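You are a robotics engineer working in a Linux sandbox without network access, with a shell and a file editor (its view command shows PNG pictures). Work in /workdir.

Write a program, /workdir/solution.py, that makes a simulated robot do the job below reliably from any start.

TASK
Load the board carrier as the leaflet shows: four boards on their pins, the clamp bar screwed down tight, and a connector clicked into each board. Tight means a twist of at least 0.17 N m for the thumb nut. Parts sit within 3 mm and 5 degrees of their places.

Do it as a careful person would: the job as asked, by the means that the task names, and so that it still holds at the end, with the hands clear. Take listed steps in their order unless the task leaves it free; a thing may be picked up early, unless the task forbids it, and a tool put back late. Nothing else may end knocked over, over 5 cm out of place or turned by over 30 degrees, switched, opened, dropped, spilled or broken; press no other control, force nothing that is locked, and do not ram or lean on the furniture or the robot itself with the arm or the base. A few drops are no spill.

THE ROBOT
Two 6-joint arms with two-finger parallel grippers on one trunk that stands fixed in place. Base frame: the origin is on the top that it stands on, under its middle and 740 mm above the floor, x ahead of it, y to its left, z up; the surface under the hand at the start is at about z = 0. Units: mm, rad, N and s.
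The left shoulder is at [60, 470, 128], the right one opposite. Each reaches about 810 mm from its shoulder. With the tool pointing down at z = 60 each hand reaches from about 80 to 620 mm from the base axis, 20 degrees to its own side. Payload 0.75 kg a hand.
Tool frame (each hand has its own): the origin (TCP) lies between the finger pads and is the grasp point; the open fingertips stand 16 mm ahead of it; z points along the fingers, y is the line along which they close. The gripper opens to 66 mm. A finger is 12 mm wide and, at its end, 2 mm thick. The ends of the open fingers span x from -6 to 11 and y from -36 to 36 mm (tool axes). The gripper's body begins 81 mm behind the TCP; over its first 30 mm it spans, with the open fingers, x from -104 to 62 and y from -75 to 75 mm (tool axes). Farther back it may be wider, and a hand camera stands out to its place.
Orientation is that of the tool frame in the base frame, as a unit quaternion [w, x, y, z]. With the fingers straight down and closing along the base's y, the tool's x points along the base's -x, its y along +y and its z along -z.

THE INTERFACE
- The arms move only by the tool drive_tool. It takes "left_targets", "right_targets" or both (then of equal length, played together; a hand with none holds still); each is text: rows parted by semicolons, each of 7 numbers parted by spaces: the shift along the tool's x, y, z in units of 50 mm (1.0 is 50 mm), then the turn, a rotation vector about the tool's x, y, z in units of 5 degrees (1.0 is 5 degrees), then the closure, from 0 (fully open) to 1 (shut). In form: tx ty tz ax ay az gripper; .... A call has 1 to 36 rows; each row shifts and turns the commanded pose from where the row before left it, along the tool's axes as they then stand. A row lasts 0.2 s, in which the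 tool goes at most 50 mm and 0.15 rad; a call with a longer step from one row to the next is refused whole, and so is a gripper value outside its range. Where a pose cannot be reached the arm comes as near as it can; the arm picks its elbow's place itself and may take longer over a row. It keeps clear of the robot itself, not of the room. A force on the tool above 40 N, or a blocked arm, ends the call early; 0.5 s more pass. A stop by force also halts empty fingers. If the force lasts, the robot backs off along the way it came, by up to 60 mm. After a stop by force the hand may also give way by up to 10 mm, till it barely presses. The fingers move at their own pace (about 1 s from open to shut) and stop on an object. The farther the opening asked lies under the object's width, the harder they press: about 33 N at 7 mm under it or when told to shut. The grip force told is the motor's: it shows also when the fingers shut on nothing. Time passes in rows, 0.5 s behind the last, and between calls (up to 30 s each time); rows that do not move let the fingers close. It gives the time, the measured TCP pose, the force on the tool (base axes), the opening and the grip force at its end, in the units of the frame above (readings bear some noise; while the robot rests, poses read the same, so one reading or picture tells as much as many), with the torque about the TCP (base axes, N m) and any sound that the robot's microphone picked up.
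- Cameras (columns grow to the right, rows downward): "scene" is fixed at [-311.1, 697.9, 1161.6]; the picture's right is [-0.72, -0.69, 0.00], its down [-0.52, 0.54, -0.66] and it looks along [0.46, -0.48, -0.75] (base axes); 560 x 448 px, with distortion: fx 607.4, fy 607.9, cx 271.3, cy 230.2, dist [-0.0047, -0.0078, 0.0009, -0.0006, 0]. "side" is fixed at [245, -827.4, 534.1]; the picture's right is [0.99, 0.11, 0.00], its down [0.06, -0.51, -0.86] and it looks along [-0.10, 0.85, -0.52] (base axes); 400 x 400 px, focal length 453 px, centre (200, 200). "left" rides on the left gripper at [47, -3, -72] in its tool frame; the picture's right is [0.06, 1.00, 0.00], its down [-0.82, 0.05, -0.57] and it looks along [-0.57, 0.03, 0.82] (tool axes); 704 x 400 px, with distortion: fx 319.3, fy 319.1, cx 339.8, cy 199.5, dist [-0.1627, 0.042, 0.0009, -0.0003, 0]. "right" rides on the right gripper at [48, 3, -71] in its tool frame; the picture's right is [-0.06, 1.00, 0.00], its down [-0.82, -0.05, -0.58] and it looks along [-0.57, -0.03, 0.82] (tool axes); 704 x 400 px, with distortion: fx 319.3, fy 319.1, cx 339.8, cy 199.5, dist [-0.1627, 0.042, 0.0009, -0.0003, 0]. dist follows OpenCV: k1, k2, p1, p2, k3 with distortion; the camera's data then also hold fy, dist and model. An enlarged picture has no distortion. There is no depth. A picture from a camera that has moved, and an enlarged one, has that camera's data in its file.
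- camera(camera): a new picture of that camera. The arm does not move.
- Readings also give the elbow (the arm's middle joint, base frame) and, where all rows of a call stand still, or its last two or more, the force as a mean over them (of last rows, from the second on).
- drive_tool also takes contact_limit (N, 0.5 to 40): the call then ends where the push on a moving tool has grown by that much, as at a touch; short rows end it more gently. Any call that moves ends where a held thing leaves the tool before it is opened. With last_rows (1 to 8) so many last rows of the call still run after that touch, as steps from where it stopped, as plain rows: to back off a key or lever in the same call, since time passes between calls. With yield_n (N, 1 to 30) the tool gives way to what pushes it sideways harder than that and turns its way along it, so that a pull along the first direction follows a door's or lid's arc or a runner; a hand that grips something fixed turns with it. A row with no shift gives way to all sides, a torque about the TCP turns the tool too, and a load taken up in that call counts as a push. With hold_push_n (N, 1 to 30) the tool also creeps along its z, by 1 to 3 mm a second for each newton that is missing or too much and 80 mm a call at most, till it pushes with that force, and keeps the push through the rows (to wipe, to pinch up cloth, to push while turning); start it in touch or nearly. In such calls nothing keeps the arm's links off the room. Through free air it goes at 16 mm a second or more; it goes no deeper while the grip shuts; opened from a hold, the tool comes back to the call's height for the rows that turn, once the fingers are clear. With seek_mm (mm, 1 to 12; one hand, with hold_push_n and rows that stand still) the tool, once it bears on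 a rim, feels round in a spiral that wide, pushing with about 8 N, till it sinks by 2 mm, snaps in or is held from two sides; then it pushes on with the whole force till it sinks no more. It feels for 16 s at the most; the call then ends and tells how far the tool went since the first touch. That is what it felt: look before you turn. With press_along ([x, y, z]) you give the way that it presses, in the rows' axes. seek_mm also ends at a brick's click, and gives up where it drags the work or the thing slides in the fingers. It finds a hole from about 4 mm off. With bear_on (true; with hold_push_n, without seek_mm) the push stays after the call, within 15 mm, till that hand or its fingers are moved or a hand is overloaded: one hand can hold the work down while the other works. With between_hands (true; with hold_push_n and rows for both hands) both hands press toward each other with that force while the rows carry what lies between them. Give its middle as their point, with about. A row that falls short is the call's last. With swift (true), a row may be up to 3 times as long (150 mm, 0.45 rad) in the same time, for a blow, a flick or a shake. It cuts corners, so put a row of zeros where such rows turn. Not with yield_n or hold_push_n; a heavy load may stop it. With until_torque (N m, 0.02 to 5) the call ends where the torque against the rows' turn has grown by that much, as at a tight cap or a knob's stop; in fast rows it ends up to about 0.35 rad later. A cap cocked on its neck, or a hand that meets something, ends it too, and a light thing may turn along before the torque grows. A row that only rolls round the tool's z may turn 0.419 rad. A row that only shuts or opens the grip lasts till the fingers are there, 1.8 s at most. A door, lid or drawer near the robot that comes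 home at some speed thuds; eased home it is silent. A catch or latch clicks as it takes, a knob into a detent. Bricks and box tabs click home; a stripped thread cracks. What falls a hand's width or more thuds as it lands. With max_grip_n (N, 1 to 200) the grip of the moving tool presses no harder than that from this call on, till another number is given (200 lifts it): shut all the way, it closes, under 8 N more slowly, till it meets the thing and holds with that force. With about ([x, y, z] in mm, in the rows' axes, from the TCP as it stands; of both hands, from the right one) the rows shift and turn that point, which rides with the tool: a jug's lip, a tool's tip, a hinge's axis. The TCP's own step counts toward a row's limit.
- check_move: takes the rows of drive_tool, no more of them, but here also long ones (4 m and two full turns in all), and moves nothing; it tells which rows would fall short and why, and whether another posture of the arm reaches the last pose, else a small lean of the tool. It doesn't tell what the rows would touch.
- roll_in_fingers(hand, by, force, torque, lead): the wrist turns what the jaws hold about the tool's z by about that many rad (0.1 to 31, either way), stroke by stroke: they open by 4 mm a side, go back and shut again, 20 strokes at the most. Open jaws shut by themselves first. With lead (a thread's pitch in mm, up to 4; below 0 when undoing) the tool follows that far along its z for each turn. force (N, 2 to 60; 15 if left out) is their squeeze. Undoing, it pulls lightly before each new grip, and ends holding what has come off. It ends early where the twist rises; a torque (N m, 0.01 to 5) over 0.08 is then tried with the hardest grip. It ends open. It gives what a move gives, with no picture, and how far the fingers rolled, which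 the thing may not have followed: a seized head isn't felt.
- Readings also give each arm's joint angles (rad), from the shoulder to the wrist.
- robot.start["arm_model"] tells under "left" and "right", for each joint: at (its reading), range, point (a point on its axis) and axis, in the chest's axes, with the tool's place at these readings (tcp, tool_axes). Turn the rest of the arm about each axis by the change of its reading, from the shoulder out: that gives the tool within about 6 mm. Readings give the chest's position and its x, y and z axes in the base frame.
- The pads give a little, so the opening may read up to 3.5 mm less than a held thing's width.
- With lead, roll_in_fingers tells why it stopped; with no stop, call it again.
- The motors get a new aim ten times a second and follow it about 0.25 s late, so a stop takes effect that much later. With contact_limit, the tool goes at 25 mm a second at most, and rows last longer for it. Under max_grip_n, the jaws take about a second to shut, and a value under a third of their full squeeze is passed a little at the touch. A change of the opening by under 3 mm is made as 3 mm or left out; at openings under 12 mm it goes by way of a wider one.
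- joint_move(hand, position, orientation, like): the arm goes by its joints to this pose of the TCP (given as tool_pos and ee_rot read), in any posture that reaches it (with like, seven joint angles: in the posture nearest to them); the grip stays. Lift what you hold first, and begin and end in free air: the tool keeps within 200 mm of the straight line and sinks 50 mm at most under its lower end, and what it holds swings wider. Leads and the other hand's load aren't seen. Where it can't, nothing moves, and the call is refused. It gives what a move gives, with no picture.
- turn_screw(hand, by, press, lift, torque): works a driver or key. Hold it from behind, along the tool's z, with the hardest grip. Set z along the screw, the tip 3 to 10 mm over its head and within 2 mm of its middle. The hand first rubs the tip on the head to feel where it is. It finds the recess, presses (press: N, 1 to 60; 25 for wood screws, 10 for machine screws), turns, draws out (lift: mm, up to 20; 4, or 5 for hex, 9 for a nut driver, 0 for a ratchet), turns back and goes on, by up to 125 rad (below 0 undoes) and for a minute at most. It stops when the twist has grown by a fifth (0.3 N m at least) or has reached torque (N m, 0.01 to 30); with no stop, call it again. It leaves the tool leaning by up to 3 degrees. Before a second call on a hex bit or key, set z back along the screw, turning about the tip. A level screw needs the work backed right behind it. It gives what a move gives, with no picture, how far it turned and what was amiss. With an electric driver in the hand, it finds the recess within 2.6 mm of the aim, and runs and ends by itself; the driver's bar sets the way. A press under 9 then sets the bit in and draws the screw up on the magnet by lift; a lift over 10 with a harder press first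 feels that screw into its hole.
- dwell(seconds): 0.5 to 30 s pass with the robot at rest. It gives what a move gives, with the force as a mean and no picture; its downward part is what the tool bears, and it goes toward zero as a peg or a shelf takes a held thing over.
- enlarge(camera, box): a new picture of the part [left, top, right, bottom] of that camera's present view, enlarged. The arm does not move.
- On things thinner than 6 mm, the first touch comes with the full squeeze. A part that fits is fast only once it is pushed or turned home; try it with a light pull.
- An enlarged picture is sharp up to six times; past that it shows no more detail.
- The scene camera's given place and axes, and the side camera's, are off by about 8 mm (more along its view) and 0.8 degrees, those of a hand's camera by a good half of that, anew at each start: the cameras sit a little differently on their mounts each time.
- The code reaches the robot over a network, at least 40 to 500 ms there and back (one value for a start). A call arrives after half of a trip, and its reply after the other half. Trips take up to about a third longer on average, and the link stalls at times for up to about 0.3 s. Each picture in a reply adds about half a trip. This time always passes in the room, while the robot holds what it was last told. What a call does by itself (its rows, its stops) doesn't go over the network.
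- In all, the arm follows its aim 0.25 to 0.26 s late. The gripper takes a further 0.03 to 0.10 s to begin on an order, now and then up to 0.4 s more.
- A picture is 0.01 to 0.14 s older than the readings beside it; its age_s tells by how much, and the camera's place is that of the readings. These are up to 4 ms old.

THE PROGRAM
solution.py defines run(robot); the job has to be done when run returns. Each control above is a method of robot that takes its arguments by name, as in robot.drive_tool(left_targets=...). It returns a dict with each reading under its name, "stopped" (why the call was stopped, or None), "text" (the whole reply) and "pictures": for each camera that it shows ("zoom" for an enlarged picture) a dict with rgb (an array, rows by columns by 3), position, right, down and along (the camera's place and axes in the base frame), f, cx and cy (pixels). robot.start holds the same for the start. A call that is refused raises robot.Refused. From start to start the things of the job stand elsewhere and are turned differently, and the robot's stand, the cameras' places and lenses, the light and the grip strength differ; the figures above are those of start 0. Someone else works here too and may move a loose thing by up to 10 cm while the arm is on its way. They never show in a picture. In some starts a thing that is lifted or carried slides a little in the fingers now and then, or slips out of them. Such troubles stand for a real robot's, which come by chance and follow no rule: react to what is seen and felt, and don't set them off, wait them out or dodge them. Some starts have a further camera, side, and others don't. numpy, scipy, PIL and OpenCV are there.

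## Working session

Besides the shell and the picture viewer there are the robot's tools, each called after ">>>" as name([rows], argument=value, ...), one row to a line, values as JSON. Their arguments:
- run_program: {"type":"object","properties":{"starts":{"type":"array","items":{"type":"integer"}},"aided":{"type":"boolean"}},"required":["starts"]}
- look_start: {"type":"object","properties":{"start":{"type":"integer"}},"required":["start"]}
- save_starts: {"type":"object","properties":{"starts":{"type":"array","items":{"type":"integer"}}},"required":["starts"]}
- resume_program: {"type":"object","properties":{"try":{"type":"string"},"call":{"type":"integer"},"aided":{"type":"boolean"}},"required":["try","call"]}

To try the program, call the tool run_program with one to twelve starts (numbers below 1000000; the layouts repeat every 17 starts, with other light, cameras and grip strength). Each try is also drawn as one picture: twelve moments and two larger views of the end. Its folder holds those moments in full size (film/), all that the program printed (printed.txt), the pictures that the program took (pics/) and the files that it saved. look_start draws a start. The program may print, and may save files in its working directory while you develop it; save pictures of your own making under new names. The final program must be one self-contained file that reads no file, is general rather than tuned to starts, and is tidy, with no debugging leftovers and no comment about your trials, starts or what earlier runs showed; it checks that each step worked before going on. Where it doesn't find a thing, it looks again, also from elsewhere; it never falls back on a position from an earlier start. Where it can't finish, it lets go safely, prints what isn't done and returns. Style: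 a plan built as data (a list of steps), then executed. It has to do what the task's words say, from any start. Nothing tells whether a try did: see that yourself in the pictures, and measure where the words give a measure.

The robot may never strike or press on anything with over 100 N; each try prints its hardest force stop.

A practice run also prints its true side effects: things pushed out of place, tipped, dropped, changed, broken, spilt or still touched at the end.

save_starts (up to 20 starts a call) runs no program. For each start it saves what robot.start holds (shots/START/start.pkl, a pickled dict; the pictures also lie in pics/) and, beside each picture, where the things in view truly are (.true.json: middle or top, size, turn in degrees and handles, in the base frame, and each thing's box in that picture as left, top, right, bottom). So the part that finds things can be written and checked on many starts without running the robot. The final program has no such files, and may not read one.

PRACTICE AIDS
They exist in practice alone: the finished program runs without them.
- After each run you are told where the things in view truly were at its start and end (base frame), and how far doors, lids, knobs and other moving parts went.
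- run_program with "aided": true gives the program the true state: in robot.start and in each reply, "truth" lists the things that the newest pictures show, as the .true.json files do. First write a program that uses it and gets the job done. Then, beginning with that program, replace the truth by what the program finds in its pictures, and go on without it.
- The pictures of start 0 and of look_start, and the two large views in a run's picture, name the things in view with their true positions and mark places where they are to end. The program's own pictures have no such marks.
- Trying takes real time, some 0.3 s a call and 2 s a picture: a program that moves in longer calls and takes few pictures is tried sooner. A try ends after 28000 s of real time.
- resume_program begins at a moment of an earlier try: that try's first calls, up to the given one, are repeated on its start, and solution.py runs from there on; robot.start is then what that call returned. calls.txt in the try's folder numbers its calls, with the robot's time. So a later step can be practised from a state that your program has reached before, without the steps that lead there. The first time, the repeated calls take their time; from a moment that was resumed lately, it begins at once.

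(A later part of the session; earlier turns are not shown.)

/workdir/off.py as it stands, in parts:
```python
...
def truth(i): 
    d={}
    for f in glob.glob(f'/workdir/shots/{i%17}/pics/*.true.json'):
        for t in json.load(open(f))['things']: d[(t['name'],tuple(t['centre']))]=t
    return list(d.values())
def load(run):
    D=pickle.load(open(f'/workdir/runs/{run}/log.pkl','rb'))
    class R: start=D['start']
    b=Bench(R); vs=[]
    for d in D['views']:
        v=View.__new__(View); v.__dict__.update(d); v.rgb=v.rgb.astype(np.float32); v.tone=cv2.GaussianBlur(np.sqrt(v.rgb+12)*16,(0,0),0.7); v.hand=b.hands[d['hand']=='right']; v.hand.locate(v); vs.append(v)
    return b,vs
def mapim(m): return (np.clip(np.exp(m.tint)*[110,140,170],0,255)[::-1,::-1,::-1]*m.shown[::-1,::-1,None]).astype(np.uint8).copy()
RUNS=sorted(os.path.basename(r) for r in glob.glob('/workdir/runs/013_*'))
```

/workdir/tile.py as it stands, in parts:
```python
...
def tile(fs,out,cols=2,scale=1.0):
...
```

```bash
cd /workdir && cat src/f_hand.py src/g_bench.py src/h_find.py dev.py off.py solution.py
```

```text
# ---------------------------------------------------------------- a hand and its camera

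class Hand:
    """One arm. Its poses are true ones: the readings, mended by the joints' offsets."""

    def __init__(self, robot, name):
        self.robot, self.name, self.linkage = robot, name, Linkage(robot.start, name)
        self.offsets, self.closure = np.zeros(6), 0.0
        self.read(robot.start)
        self.aim, self.aim_known = self.linkage.forward(self.angles), False
        self.plain = View(robot.start["pictures"][name])
        self.told_mount = self.mount = inverse(self.aim) @ self.plain.told

    def read(self, reply):
        """Take in the readings; the tool's place is told more finely than the angles, and sharpens them."""
        angles = np.array(reply[self.name + "_joint angles"])[self.linkage.used]
        J = self.linkage.jacobian(angles)[:3]
        miss = reply[self.name + "_tool_pos"] - self.linkage.forward(angles)[:3, 3]
        self.angles = angles + np.linalg.solve(J.T @ J + 1e5 * np.eye(6), J.T @ miss)
        self.opening, self.reply = reply[self.name + "_opening"], reply

    @property
    def T(self):
        return self.linkage.forward(self.angles + self.offsets)

    def solve(self, T, fold=0.3):
        """The readings at which the tool has this pose, or None; the elbow keeps at least that fold."""
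        angles = self.linkage.solve(T)
        if angles is not None:
            angles = angles - self.offsets
            angles[5] = np.radians(wrap(np.degrees(angles[5])))
            room = np.minimum(angles - self.linkage.limits[:, 0], self.linkage.limits[:, 1] - angles)
            if room.min() > 0.08 and angles[2] > self.linkage.crook + fold and angles[4] > 0.3:
                return angles
        return None

    def aim_for(self, T):
        angles = self.solve(T, 0.15)
        if angles is None:
            raise Setback(f"the {self.name} hand does not reach there")
        return self.linkage.forward(angles)

    def play(self, aims, **options):
        """Run through commanded poses, one row each."""
        for first in range(0, len(aims), 36):
            rows = []
            for aim in aims[first:first + 36]:
                step, self.aim = untwist(inverse(self.aim) @ aim), aim
                rows.append(" ".join(f"{v:.6f}" for v in (*step[:3] / 50, *np.degrees(step[3:]) / 5, self.closure)))
            self.read(self.robot.drive_tool(**{self.name + "_targets": "; ".join(rows)}, **options))
            lag = apart(self.linkage.forward(self.angles), self.aim)
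            if self.reply["stopped"] or "hold_push_n" in options or norm(lag[:3]) > 45 or norm(lag[3:]) > 0.15:
                self.forget_aim()
                if self.reply["stopped"] and not options:
                    raise Setback(f"the {self.name} hand was stopped: {self.reply['stopped']}")
                return

    def forget_aim(self):
        self.aim, self.aim_known = self.linkage.forward(self.angles), False

    def renew_aim(self):
        """After a call that chose its own way, set the commanded pose outright."""
        if not self.aim_known:
            self.aim = raised(self.linkage.forward(self.angles), 3)
            x, y, z, w = Rotation.from_matrix(self.aim[:3, :3]).as_quat()
            try:
                self.read(self.robot.joint_move(hand=self.name, position=list(self.aim[:3, 3]),
                                                orientation=[w, x, y, z], like=self.reply[self.name + "_joint angles"]))
                self.aim_known = True
            except self.robot.Refused:
                self.forget_aim()

    def shift(self, by, step=3.0, turn=(0, 0, 0), sway=(), **options):
        """Move the commanded pose in short rows; sway is a list of offsets laid over them."""
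        count = max(1, int(np.ceil(max(norm(by) / step, norm(turn) / 0.05))), len(sway))
        sway = list(sway) + [np.zeros(3)] * (count - len(sway))
        aims = [nudged(self.aim, np.r_[by, turn] * (k + 1) / count + np.r_[sway[k], 0, 0, 0]) for k in range(count)]
        if self.linkage.solve(aims[-1]) is None:
            raise Setback(f"the {self.name} hand does not reach there")
        self.play(aims, **options)

    def open_to(self, opening, **options):
        self.closure = float(np.clip(1 - opening / FULL_OPENING, 0, 1))
        self.play([self.aim], **options)

    def sideways(self):
        """The way the tool goes when only the first joint turns."""
        way = np.cross(UP, self.aim[:3, 3] - self.linkage.base)
        return way / norm(way)

    def miss(self, goal, point=(0, 0, 0)):
        return apply(goal, point) - apply(self.T, point)

    def rise(self, mm, step=4.0):
        """Lift the tool straight up by about that much, whatever friction holds it back."""
        goal = raised(self.T, mm)
        self.shift((mm + 4) * UP, step)
        for _ in range(3):
            if self.miss(goal)[2] > 2:
                self.shift((self.miss(goal)[2] + 1) * UP, step)

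    def face(self, goal, within):
        """Turn the tool to the goal's axes, to within so many degrees about each base axis."""
        for _ in range(4):
            if np.all(np.abs(np.degrees(apart(self.T, goal)[3:])) < within):
                break
            turn = apart(self.linkage.forward(self.angles), self.aim_for(pose(self.T[:3, 3], turn=goal[:3, :3])))
            self.shift(turn[:3], turn=turn[3:])

    def glide(self, goal, point=(0, 0, 0), within=0.5):
        """Bring a point of the tool down onto its goal in ever shorter steps, so that friction holds steady.

        The first joint has no part in going down; a fading sway leaves it in the middle of its play.
        """
        for _ in range(16):
            miss = self.miss(goal, point)
            aside, above = norm(miss[:2]), -miss[2]
            if aside < within and abs(above) < 1:
                return True
            if above < -1:
                self.rise(4 - above)
                continue
            drop = 0.6 * above if aside < max(within, 0.3 * above) else 0.3 * above
            side = self.sideways()
            sway = [side * mm for mm in np.repeat([3, -2.5, 2, -1.6, 1.2, -0.7, 0], 2)]
            self.shift(np.r_[0.8 * miss[:2], -drop - 0.4 * (above > 1)], max(0.7, drop / 5),
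                       sway=sway if abs(miss @ side) > 0.7 * within and above > 0 else ())
        return norm(self.miss(goal, point)) < within + 1

    def snap(self, around=None, margin=3.0):
        """A picture from the hand's camera, enlarged round the given points if there are any."""
        if around is None:
            picture = self.robot.camera(camera=self.name)["pictures"][self.name]
        else:
            self.plain.camera = self.T @ self.mount
            pixels = self.plain.project(around)
            grow = margin * self.plain.focal[0] / max(self.plain.depth(around).min(), 40)
            low, high = pixels.min(0) - grow, pixels.max(0) + grow
            half = np.maximum((high - low) / 2, self.plain.size / 12)
            middle = np.clip((low + high) / 2, self.plain.size / 12, self.plain.size * 11 / 12)
            box = np.r_[np.maximum(middle - half, 0), np.minimum(middle + half, self.plain.size)]
            picture = self.robot.enlarge(camera=self.name, box=[int(v) for v in box])["pictures"]["zoom"]
        view = View(picture)
        view.hand, view.opening = self, self.opening
        view.angles = self.linkage.solve(view.told @ inverse(self.told_mount))
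        self.locate(view)
        return view

    def locate(self, view):
        """Give a picture the camera pose that the present offsets and mount imply."""
        view.tool = self.linkage.forward(view.angles + self.offsets)
        view.camera = view.tool @ self.mount
        view.screen = view.fingers = finger_screen(view.opening).moved(view.tool)

    def find_mount(self, views):
        """Find how the camera sits on the hand from where the open fingers show."""
        outline, fits = finger_outline(FULL_OPENING), []
        for view in views:
            view.camera, view.screen = self.told_mount, Shape()
            guesses = [pose(self.told_mount[:3, 2] * mm) for mm in (0, -3, 3, -6, 6, -9, 9, -12, 12)]
            fits.append(best_fit(view, outline, guesses, spread(8, 0.5), 13, 0.4))
        best = max(fit.found for fit in fits)
        if best < 0.6:
            raise Setback(f"the {self.name} camera does not show the fingers")
        error = np.median([untwist(fit.T) for fit in fits if fit.found > best - 0.1], axis=0)
        self.mount = inverse(twist(error)) @ self.told_mount


# ---------------------------------------------------------------- the bench: what stands where, and ways through it

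def attitude(T):
    """A tool pose's lean from straight down, as a level rotation vector, and its yaw in degrees."""
    axis = np.cross(-UP, T[:3, 2])
    lean = axis * np.arctan2(norm(axis), -T[2, 2]) / max(norm(axis), 1e-9)
    return lean, yaw_of(spin(-lean) @ T[:3, :3] @ DOWNWARD)


def pointing(xyz, yaw=0.0, pitch=0.0):
    """A tool pose with the fingers down; with a pitch they point back, against the camera's look."""
    return pose(xyz, turn=spin(np.radians(yaw) * UP) @ spin([0, np.radians(pitch), 0]) @ DOWNWARD)


def way_through(places, start, goal, winding):
    """Tool poses, a row apart, through the places; the tool turns between the second and the last but one."""
    (lean0, yaw0), (lean1, yaw1) = attitude(start), attitude(goal)
    sweep = wrap(yaw1 - yaw0) + winding
    turn = np.radians(abs(sweep)) + norm(lean1 - lean0)
    shares = np.r_[0, np.linspace(0, 1, len(places) - 2), 1]
    way = []
    for a, b, share0, share1 in zip(places, places[1:], shares, shares[1:]):
        count = int(np.ceil(max(norm(b - a) / 18, (share1 - share0) * turn / 0.1) - 0.01))
        for part in (np.arange(count) + 1) / max(count, 1):
            share = share0 + part * (share1 - share0)
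            lean, yaw = lean0 + share * (lean1 - lean0), yaw0 + share * sweep
            way.append(pose(a + part * (b - a), turn=spin(lean) @ spin(np.radians(yaw) * UP) @ DOWNWARD))
    return way or [goal]


class Bench:
    """The hands, the parts and the fixtures, as far as they are known."""

    def __init__(self, robot):
        self.robot, self.hands = robot, [Hand(robot, "left"), Hand(robot, "right")]
        self.things, self.carrier, self.sightings = [], None, []
        self.robot_bulk, self.leaflets = robot_bulk(), leaflet_bulk(900).moved(pose((410, 0, 0)))
        self.grippers = {}

    def other(self, hand):
        return self.hands[hand is self.hands[0]]

    def load(self, hand):
        return next((thing for thing in self.things if thing.parent is hand), None)

    def gripper(self, opening):
        opening = round(opening)
        if opening not in self.grippers:
            shape = gripper_bulk(opening)
            self.grippers[opening] = shape, Bulk(shape)
        return self.grippers[opening]

    def room(self, without=(), hand=None):
        """All that stands in the way: fixtures and parts and, for a given hand, the other one."""
        shape = self.robot_bulk + self.leaflets
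        for thing in self.things:
            if thing not in without:
                shape += thing.kind.bulk.moved(thing.T)
        if hand:
            shape += self.gripper(FULL_OPENING)[0].moved(self.other(hand).T)
        return Bulk(shape)

    @staticmethod
    def gap(room, body, T, most):
        return min(room.gap(body, T, most), apply(T, body.points)[:, 2].min())

    def route(self, hand, goal):
        """A way to the goal within reach and clear of everything: as low and as straight as may be."""
        start, load = hand.T, self.load(hand)
        shape, body = self.gripper(hand.opening)
        if load:
            body = Bulk(shape + load.kind.bulk.moved(load.local))
        room = self.room([load], hand)
        ends = [(T[:3, 3], self.gap(room, body, T, 15) - 2) for T in (start, goal)]
        base, floor = hand.linkage.base, max(start[2, 3], goal[2, 3])

        def above(T, height):
            place = np.r_[T[:2, 3], height]
            while hand.solve(pose(place, turn=T[:3, :3])) is None and norm((place - base)[:2]) > 300:
                place[:2] += 0.03 * (base - place)[:2]
            return place

        def passable(way):
            angles = hand.angles
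            for T in way:
                before, angles = angles, hand.solve(T, 0.2)
                if angles is None or np.abs(angles - before).max() > 0.8:
                    return False
            return all(self.gap(room, body, T, 15) >= min(13, *(gap + 0.2 * norm(T[:3, 3] - place)
                                                                 for place, gap in ends)) for T in way)

        for height in [floor] + [z for z in (80, 110, 150, 200, 260, 320) if z > floor + 10]:
            a, b = above(start, height), above(goal, height)
            middle = (a + b) / 2
            outward = np.r_[(middle - base)[:2], 0] / norm((middle - base)[:2])
            inner = np.r_[base[:2], height] + 330 * outward
            for between, winding in itertools.product(([], [inner], [inner, inner]), (0, 360, -360)):
                way = way_through([start[:3, 3], a, *between, b, goal[:3, 3]], start, goal, winding)
                if passable(way):
                    return way
        raise Setback(f"no clear way for the {hand.name} hand")

    def travel(self, hand, goal):
        """Take a hand to the goal; the other one makes room first."""
        if abs(self.other(hand).T[1, 3]) < 200 + max(0.0, -np.sign(hand.linkage.base[1]) * goal[1, 3] + 120) \
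                and not np.array_equal(goal, self.rest(hand)):
            self.travel(self.other(hand), self.rest(self.other(hand)))
        hand.renew_aim()
        hand.play([hand.aim_for(T) for T in self.route(hand, goal)])

    @staticmethod
    def rest(hand):
        return pointing((270, 0.9 * hand.linkage.base[1], 220))


# ---------------------------------------------------------------- finding things on the bench

CELL, MAP_X, MAP_Y = 2.0, (-20, 660), (-720, 560)


def map_points(cells, level=0.0):
    """Base-frame points of map cells given as (column, row)."""
    cells = np.asarray(cells, float)
    return np.stack([MAP_X[0] + CELL * cells[..., 1], MAP_Y[0] + CELL * cells[..., 0],
                     np.full(cells.shape[:-1], level)], -1)


def map_cells(points):
    return np.round((points[..., 1::-1] - [MAP_Y[0], MAP_X[0]]) / CELL).astype(np.int32)


def disc(mm):
    size = 2 * int(mm / CELL / 2) + 1
    return cv2.getStructuringElement(cv2.MORPH_ELLIPSE, (size, size))


class Map:
    """Pictures laid flat on a level over the bench, with colours taken against the bench's own blue."""

    def __init__(self, views, level):
        self.level = level
        points = map_points(np.dstack(np.meshgrid(*(np.arange((b - a) / CELL) for a, b in (MAP_Y, MAP_X)))), level)
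        self.tint, merit = np.zeros(points.shape, np.float32), np.zeros(points.shape[:2])
        for view in views:
            coarse = view.shows(points[::3, ::3].reshape(-1, 3), 2.5).reshape(points[::3, ::3].shape[:2])
            shown = cv2.erode(coarse.astype(np.uint8), np.ones((3, 3), np.uint8)).repeat(3, 0).repeat(3, 1)
            shown = shown[:len(points), :points.shape[1]] > 0
            tint = np.log(view.sample(view.rgb, view.project(points)) + 10)
            blue = shown & (tint[..., 2] - tint[..., 0] > 0.15) & (tint[..., 2] > 4.2)
            if blue.sum() > 200:
                steep = shown * (view.eye[2] - level) / norm(points - view.eye, 2) ** 3
                self.tint[steep > merit] = (tint - np.median(tint[blue], 0))[steep > merit]
                merit = np.maximum(merit, steep)
        self.shown = merit > 0
        red, green, blue = np.moveaxis(self.tint, 2, 0)
        self.warm, self.green = red - blue, green - (red + blue) / 2

    def patches(self, mask, close, cut):
        """Outlines of the mask's patches, with gaps closed and thin bits cut away (both in mm)."""
        mask = cv2.morphologyEx((mask & self.shown).astype(np.uint8), cv2.MORPH_CLOSE, disc(close))
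        mask = cv2.morphologyEx(mask, cv2.MORPH_OPEN, disc(cut))
        return [c[:, 0] for c in cv2.findContours(mask, cv2.RETR_EXTERNAL, cv2.CHAIN_APPROX_NONE)[0]]

    def oblongs(self, mask, close, cut):
        """Middle, length, width and yaw of each patch."""
        for outline in self.patches(mask, close, cut):
            (x, y), (a, b), angle = cv2.minAreaRect(map_points(outline)[:, :2].astype(np.float32))
            yield np.array([x, y, 0]), max(a, b), min(a, b), angle + 90 * (b > a)
import sys,json,glob,pickle,os,time
def loadsrc(names,g):
    for n in names: exec(compile(open(n).read(),n,'exec'),g)
loadsrc(sorted(glob.glob('/workdir/src/*.py')),globals())
from tile import tile
np.set_printoptions(precision=2,suppress=True,linewidth=200)
DEG=np.array([1,1,1,57.3,57.3,57.3])
def loadpic(f):
    d=json.load(open(f[:-4]+'.json')); d['rgb']=cv2.imread(f)[:,:,::-1].copy(); return d
def draw(view,items,scale=1,gain=1.0,im=None,first=0):
    if im is None:
        im=(255*np.clip(view.rgb[:,:,::-1]/255,0,1)**(1/gain)).astype(np.uint8).copy()
        if scale!=1: im=cv2.resize(im,None,fx=scale,fy=scale,interpolation=cv2.INTER_CUBIC)
    for k,(shape,T) in enumerate(items):
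        rows=view.edges(shape,T)
        if len(rows)==0: continue
        px=view.project(apply(T,rows[:,:3]))
        for p in (px+0.5)*scale-0.5:
            x,y=int(round(p[0])),int(round(p[1]))
            im[max(y,0):y+2,max(x,0):x+2]=[(0,0,255),(0,255,0),(255,0,255),(0,255,255)][(k+first)%4]
    return im
from dev import *
def truth(i): 
    d={}
    for f in glob.glob(f'/workdir/shots/{i%17}/pics/*.true.json'):
        for t in json.load(open(f))['things']: d[(t['name'],tuple(t['centre']))]=t
    return list(d.values())
def load(run):
    D=pickle.load(open(f'/workdir/runs/{run}/log.pkl','rb'))
    class R: start=D['start']
    b=Bench(R); vs=[]
    for d in D['views']:
        v=View.__new__(View); v.__dict__.update(d); v.rgb=v.rgb.astype(np.float32); v.tone=cv2.GaussianBlur(np.sqrt(v.rgb+12)*16,(0,0),0.7); v.hand=b.hands[d['hand']=='right']; v.hand.locate(v); vs.append(v)
    return b,vs
def mapim(m): return (np.clip(np.exp(m.tint)*[110,140,170],0,255)[::-1,::-1,::-1]*m.shown[::-1,::-1,None]).astype(np.uint8).copy()
RUNS=sorted(os.path.basename(r) for r in glob.glob('/workdir/runs/013_*'))
import sys; sys.path.insert(0,'/workdir')
from dev import *
def run(robot):
    b=Bench(robot); out=[]; t=time.time()
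    for h in sorted(b.hands,key=lambda h:abs(h.T[1,3]),reverse=True)[::-1]: b.travel(h,b.rest(h))
    for h in b.hands:
        s=np.sign(h.linkage.base[1])
        for x,p in ((170,20),(215,3),(265,-10),(310,-24)):
            b.travel(h,pointing((x,s*230,320),0,p)); v=h.snap(); v.hand=h.name; v.maps={}; out.append(dict(v.__dict__,rgb=v.rgb.astype(np.uint8),tone=None,screen=None,fingers=None))
        b.travel(h,b.rest(h))
    pickle.dump(dict(views=out,start=robot.start),open('log.pkl','wb')); print(time.time()-t)
```

View /workdir/start0/pics/000_scene.png

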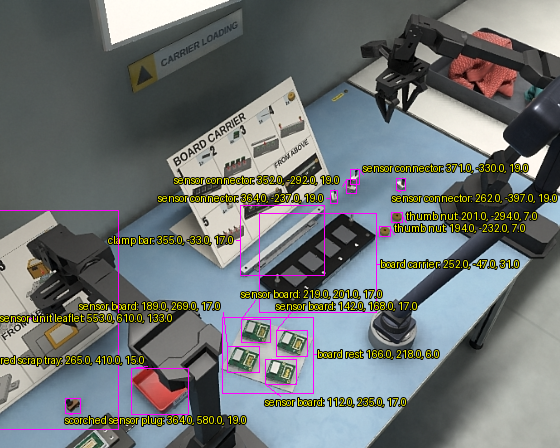

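```bash
cd /workdir && ls runs runs/013_start18 runs/013_start18/pics shots/0 shots/0/pics v | head -120; cat shots/0/pics/*scene.true.json | head -c 3500; cat tile.py
```

```text
runs:
002_start8
003_start10
004_start10
005_start10
005_start14
006_start11
007_start10
008_start10
009_start10
009_start3
010_start0
011_start10
012_start6
013_start18
013_start19
013_start20
013_start22
013_start24
013_start25
013_start26
013_start29
013_start32
013_start33

runs/013_start18:
calls.txt
film
film.png
log.pkl
pics
printed.txt
solution.py

runs/013_start18/pics:
000_left.json
000_left.png
000_right.json
000_right.png
000_scene.json
000_scene.png
000_side.json
000_side.png
008_left.json
008_left.png
011_left.json
011_left.png
013_left.json
013_left.png
015_left.json
015_left.png
019_right.json
019_right.png
022_right.json
022_right.png
024_right.json
024_right.png
026_right.json
026_right.png

shots/0:
pics
start.pkl

shots/0/pics:
000_left.json
000_left.png
000_left.true.json
000_right.json
000_right.png
000_right.true.json
000_scene.json
000_scene.png
000_scene.true.json
000_side.json
000_side.png
000_side.true.json

v:
a.png
b.png
scenes0.png
scenes1.png
scenes2.png
{"time_s": 0.0, "things": [{"name": "board carrier", "centre": [252.0, -47.0, 31.0], "size": [300.0, 110.0, 63.0], "yaw": -91.0, "tilt": 0, "foot_top_z": [0.0, 63.0], "box": [259, 213, 376, 312]}, {"name": "sensor board", "centre": [112.0, 235.0, 17.0], "size": [44.0, 54.0, 11.0], "yaw": -64.0, "tilt": 0, "foot_top_z": [12.0, 23.0], "box": [265, 359, 296, 384]}, {"name": "sensor board", "centre": [142.0, 168.0, 17.0], "size": [44.0, 54.0, 11.0], "yaw": -69.0, "tilt": 0, "foot_top_z": [12.0, 23.0], "box": [276, 330, 307, 356]}, {"name": "sensor board", "centre": [189.0, 269.0, 17.0], "size": [44.0, 54.0, 11.0], "yaw":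 -67.0, "tilt": 0, "foot_top_z": [12.0, 23.0], "box": [227, 346, 259, 372]}, {"name": "sensor board", "centre": [219.0, 201.0, 17.0], "size": [44.0, 54.0, 11.0], "yaw": -63.0, "tilt": 0, "foot_top_z": [12.0, 23.0], "box": [241, 319, 270, 342]}, {"name": "clamp bar", "centre": [355.0, -33.0, 17.0], "size": [290.0, 16.0, 10.0], "yaw": -90.0, "tilt": 0, "foot_top_z": [12.0, 22.0], "box": [240, 205, 324, 275]}, {"name": "sensor connector", "centre": [262.0, -397.0, 19.0], "size": [24.0, 14.0, 38.0], "yaw": -13.0, "tilt": 0, "foot_top_z": [0.0, 38.0], "box": [396, 178, 405, 190]}, {"name": "sensor connector", "centre": [364.0, -237.0, 19.0], "size": [24.0, 14.0, 38.0], "yaw": -39.0, "tilt": 0, "foot_top_z": [0.0, 38.0], "box": [330, 190, 337, 203]}, {"name": "sensor connector", "centre": [352.0, -292.0, 19.0], "size": [24.0, 14.0, 38.0], "yaw": -164.0, "tilt": 0, "foot_top_z": [0.0, 38.0], "box": [346, 179, 356, 193]}, {"name": "sensor connector", "centre": [371.0, -330.0, 19.0], "size": [24.0, 14.0, 38.0], "yaw": 92.0, "tilt": 0, "foot_top_z": [0.0, 38.0], "box": [350, 169, 359, 184]}, {"name": "thumb nut", "centre": [194.0, -232.0, 7.0], "size": [24.0, 24.0, 14.0], "yaw": -72.0, "tilt": 0, "foot_top_z": [0.0, 14.0], "box": [379, 226, 390, 236]}, {"name": "thumb nut", "centre": [201.0, -294.0, 7.0], "size": [24.0, 24.0, 14.0], "yaw": 35.0, "tilt": 0, "foot_top_z": [0.0, 14.0], "box": [391, 212, 402, 222]}, {"name": "scorched sensor plug", "centre": [364.0, 580.0, 19.0], "size": [24.0, 14.0, 38.0], "yaw": -84.0, "tilt": 0, "foot_top_z": [0.0, 38.0], "box": [65, 398, 80, 413]}, {"name": "sensor unit leaflet", "centre": [553.0, 610.0, 133.0], "size": [420.0, 193.0, 265.0], "yaw": -90.0, "tilt": 0, "foot_top_z": [0.0, 265.0], "box": [-20, 210, 118, 429]}, {"name": "red scrap tray",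 "centre": [265.0, 410.0, 15.0], "size": [120.0, 100.0, 30.0], "yaw": -90.0, "tilt": 0, "foot_top_z": [0.0, 30.0], "box": [131, 368, 188, 414]}, {"name": "board rest", "centre": [166.0, 218.0, 6.0], "size": [140.0, 160.0, 12.0], "yaw": -66.0, "tilt": 0, "foot_top_z": [0.0, 12.0], "box": [222, 317, 313, 393]}]}import cv2,sys,numpy as np,os
def tile(fs,out,cols=2,scale=1.0):
    ims=[]
    for f in fs:
        im=cv2.imread(f) if isinstance(f,str) else f
        if scale!=1: im=cv2.resize(im,None,fx=scale,fy=scale,interpolation=cv2.INTER_AREA if scale<1 else cv2.INTER_CUBIC)
        if isinstance(f,str): cv2.putText(im,os.path.basename(f)[:-4],(4,14),0,0.45,(0,255,255),1)
        ims.append(im)
    h=max(i.shape[0] for i in ims); w=max(i.shape[1] for i in ims)
    ims=[cv2.copyMakeBorder(i,0,h-i.shape[0],0,w-i.shape[1],0) for i in ims]
    while len(ims)%cols: ims.append(np.zeros_like(ims[0]))
    cv2.imwrite(out,np.vstack([np.hstack(ims[i:i+cols]) for i in range(0,len(ims),cols)]))
if __name__=='__main__':
    tile(sys.argv[4:],sys.argv[1],int(sys.argv[2]),float(sys.argv[3]))
```

```bash
cd /workdir && ls pics old runs/002_start8/pics runs/003_start10/pics runs/010_start0/pics | head -150; cat runs/013_start18/calls.txt | cut -c1-200 | head -30
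```

```text
old:
g_board.py
g_car.py
geo.py
gfit.py
kin.py
src0
t1.py
t2.py
t3.py
t4.py
t5.py
t6.py
t7.py
tile.py
xarm.py
xlib.py

pics:

runs/002_start8/pics:
000_left.json
000_left.png
000_right.json
000_right.png
000_scene.json
000_scene.png
000_side.json
000_side.png
001_zoom.json
001_zoom.png
002_zoom.json
002_zoom.png
003_zoom.json
003_zoom.png
004_zoom.json
004_zoom.png
005_zoom.json
005_zoom.png
006_zoom.json
006_zoom.png

runs/003_start10/pics:
000_left.json
000_left.png
000_right.json
000_right.png
000_scene.json
000_scene.png
000_side.json
000_side.png
008_left.json
008_left.png
009_zoom.json
009_zoom.png
010_zoom.json
010_zoom.png
012_left.json
012_left.png
014_left.json
014_left.png
015_zoom.json
015_zoom.png
019_right.json
019_right.png
021_right.json
021_right.png
024_right.json
024_right.png
026_right.json
026_right.png

runs/010_start0/pics:
000_left.json
000_left.png
000_right.json
000_right.png
000_scene.json
000_scene.png
000_side.json
000_side.png
058_zoom.json
058_zoom.png
059_zoom.json
059_zoom.png
060_zoom.json
060_zoom.png
061_zoom.json
061_zoom.png
1 0.8 s joint_move
2 5.5 s drive_tool
3 6.4 s joint_move
4 10.7 s drive_tool
5 15.2 s drive_tool
6 15.3 s camera
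7 17.0 s drive_tool
8 17.2 s camera
9 18.7 s drive_tool
10 18.9 s camera
11 20.4 s drive_tool
12 20.6 s camera
13 24.9 s drive_tool
14 29.3 s drive_tool
15 29.5 s camera
16 31.2 s drive_tool
17 31.4 s camera
18 33.0 s drive_tool
19 33.2 s camera
20 34.7 s drive_tool
21 34.8 s camera
22 39.2 s drive_tool
```

```bash
cd /workdir && cat > t1.py <<'E'
from off import *
ims=[]
for r in RUNS[:4]:
    b,vs=load(r); m=Map(vs,12); ims.append(mapim(m))
tile(ims,'v/a.png',2,1.0)
E
python3 t1.py
```

```text
(no output)
```

View /workdir/v/a.png

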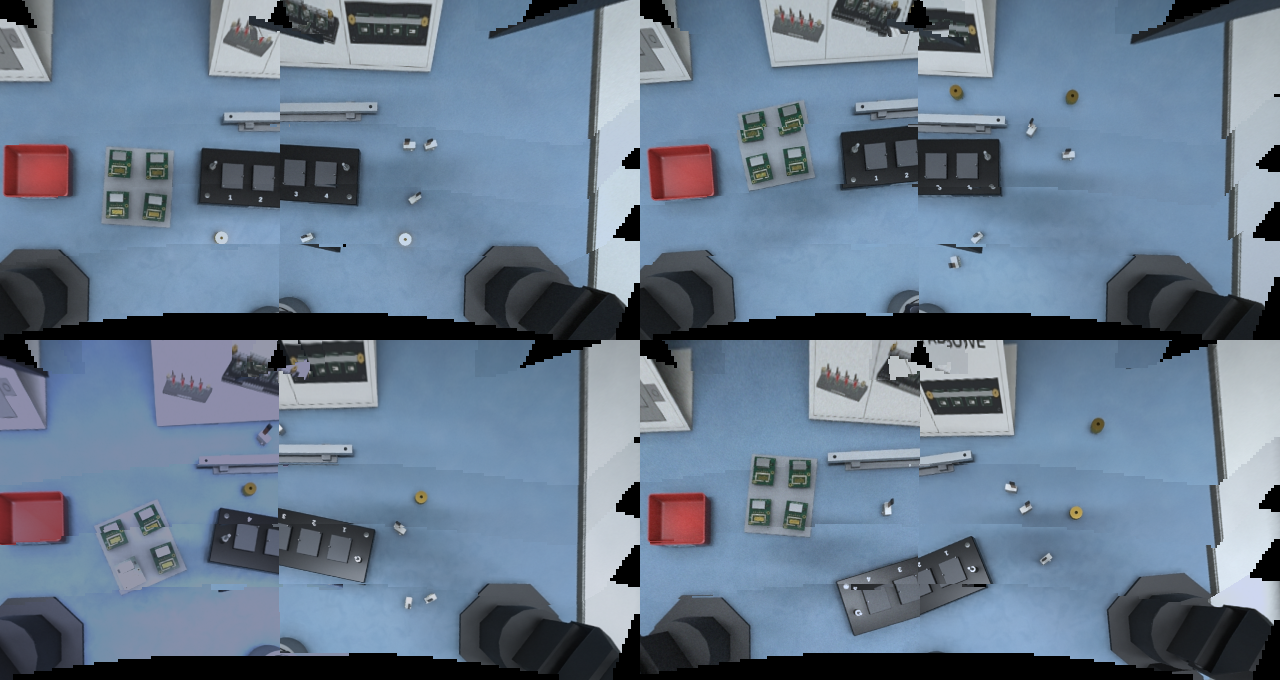

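```bash
cd /workdir && python3 tile.py v/a.png 2 1.0 runs/002_start8/pics/00[1-6]_zoom.png
```

```text
(no output)
```

View /workdir/v/a.png

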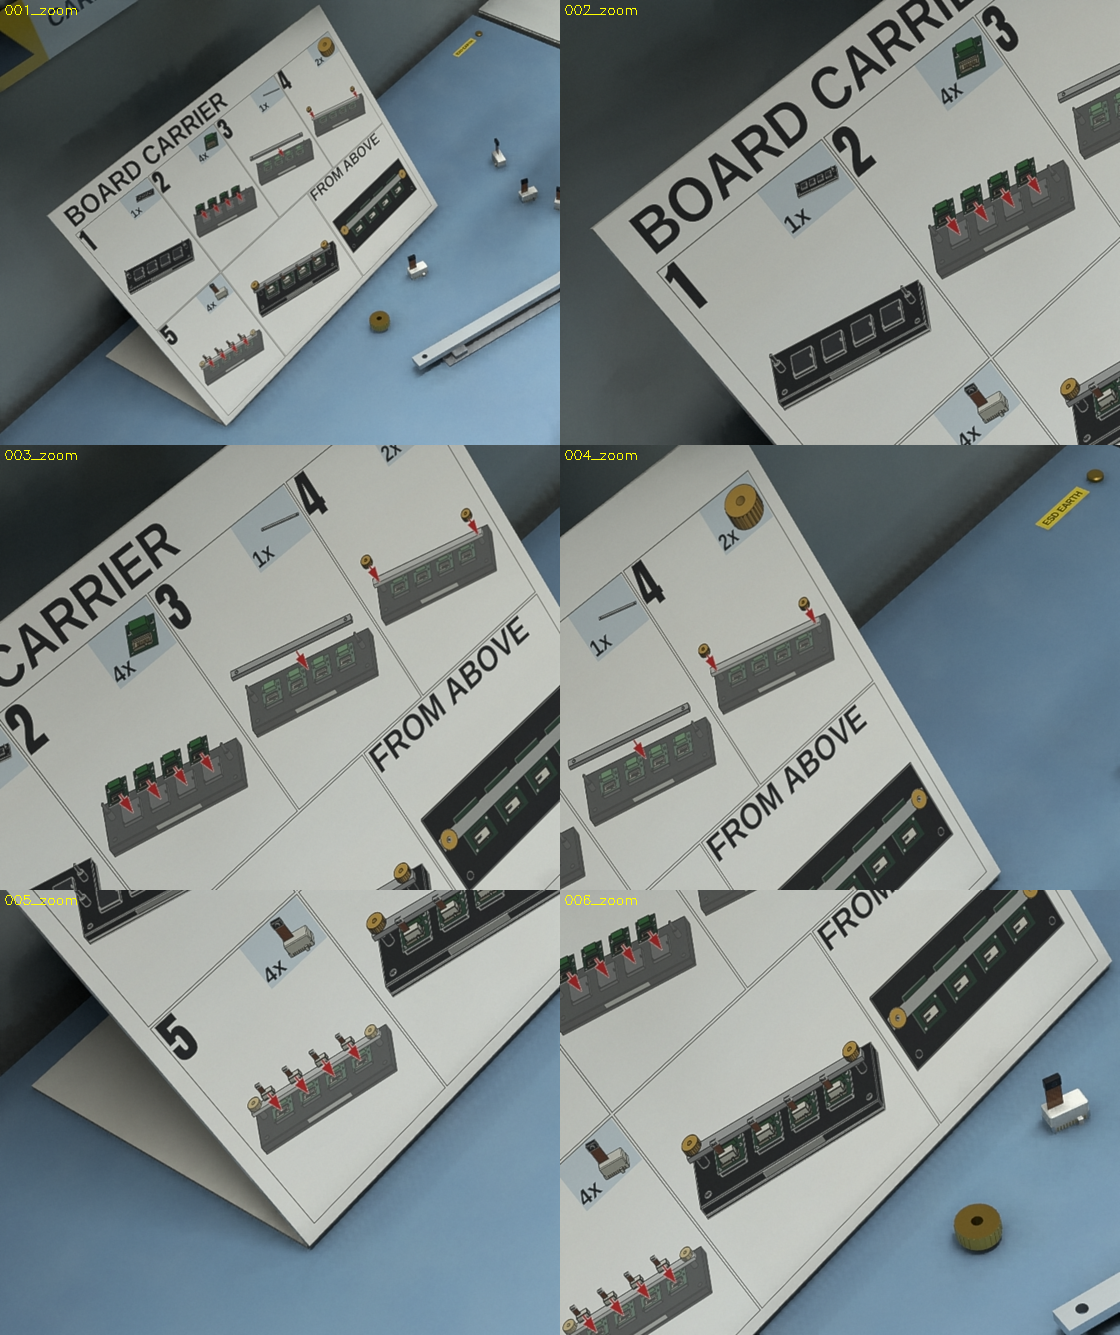

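```bash
cd /workdir && cat > t1.py <<'E'
from off import *
import collections
S=collections.defaultdict(set)
for i in range(17):
    for t in truth(i): S[t['name']].add(tuple(t['size']))
    print(i,[(t['name'][:8],t['centre'][:2],t['yaw']) for t in truth(i) if 'leaflet' in t['name']])
for k,v in S.items(): print(k,v)
E
python3 t1.py; python3 tile.py v/a.png 2 1.0 runs/010_start0/pics/0[56]?_zoom.png runs/003_start10/pics/0*_zoom.png runs/003_start10/pics/026_right.png
```

```text
0 [('sensor u', [553.0, 610.0], -90.0)]
1 [('carrier ', [612.0, -90.0], -92.0)]
2 [('carrier ', [616.0, 74.0], -91.0)]
3 [('carrier ', [609.0, 16.0], -88.0)]
4 [('carrier ', [560.0, 53.0], -86.0)]
5 [('carrier ', [595.0, 25.0], -96.0)]
6 [('carrier ', [621.0, -46.0], -90.0)]
7 [('carrier ', [566.0, 96.0], -88.0)]
8 [('sensor u', [603.0, 560.0], -90.0)]
9 [('sensor u', [604.0, 460.0], -90.0), ('carrier ', [605.0, -234.0], -90.0)]
10 [('carrier ', [571.0, 8.0], -88.0)]
11 [('carrier ', [568.0, 48.0], -86.0)]
12 [('carrier ', [544.0, -56.0], -91.0)]
13 [('carrier ', [582.0, 72.0], -88.0)]
14 [('carrier ', [530.0, -18.0], -90.0)]
15 [('carrier ', [615.0, 32.0], -90.0)]
16 [('carrier ', [604.0, -120.0], -90.0)]
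board carrier {(300.0, 110.0, 63.0)}
sensor board {(44.0, 54.0, 11.0)}
clamp bar {(290.0, 16.0, 10.0)}
sensor connector {(24.0, 14.0, 38.0)}
thumb nut {(24.0, 24.0, 14.0)}
scorched sensor plug {(24.0, 14.0, 38.0)}
sensor unit leaflet {(420.0, 193.0, 265.0)}
red scrap tray {(120.0, 100.0, 30.0)}
board rest {(140.0, 160.0, 12.0)}
bar rest {(220.0, 36.0, 12.0)}
carrier leaflet {(420.0, 193.0, 265.0)}
```

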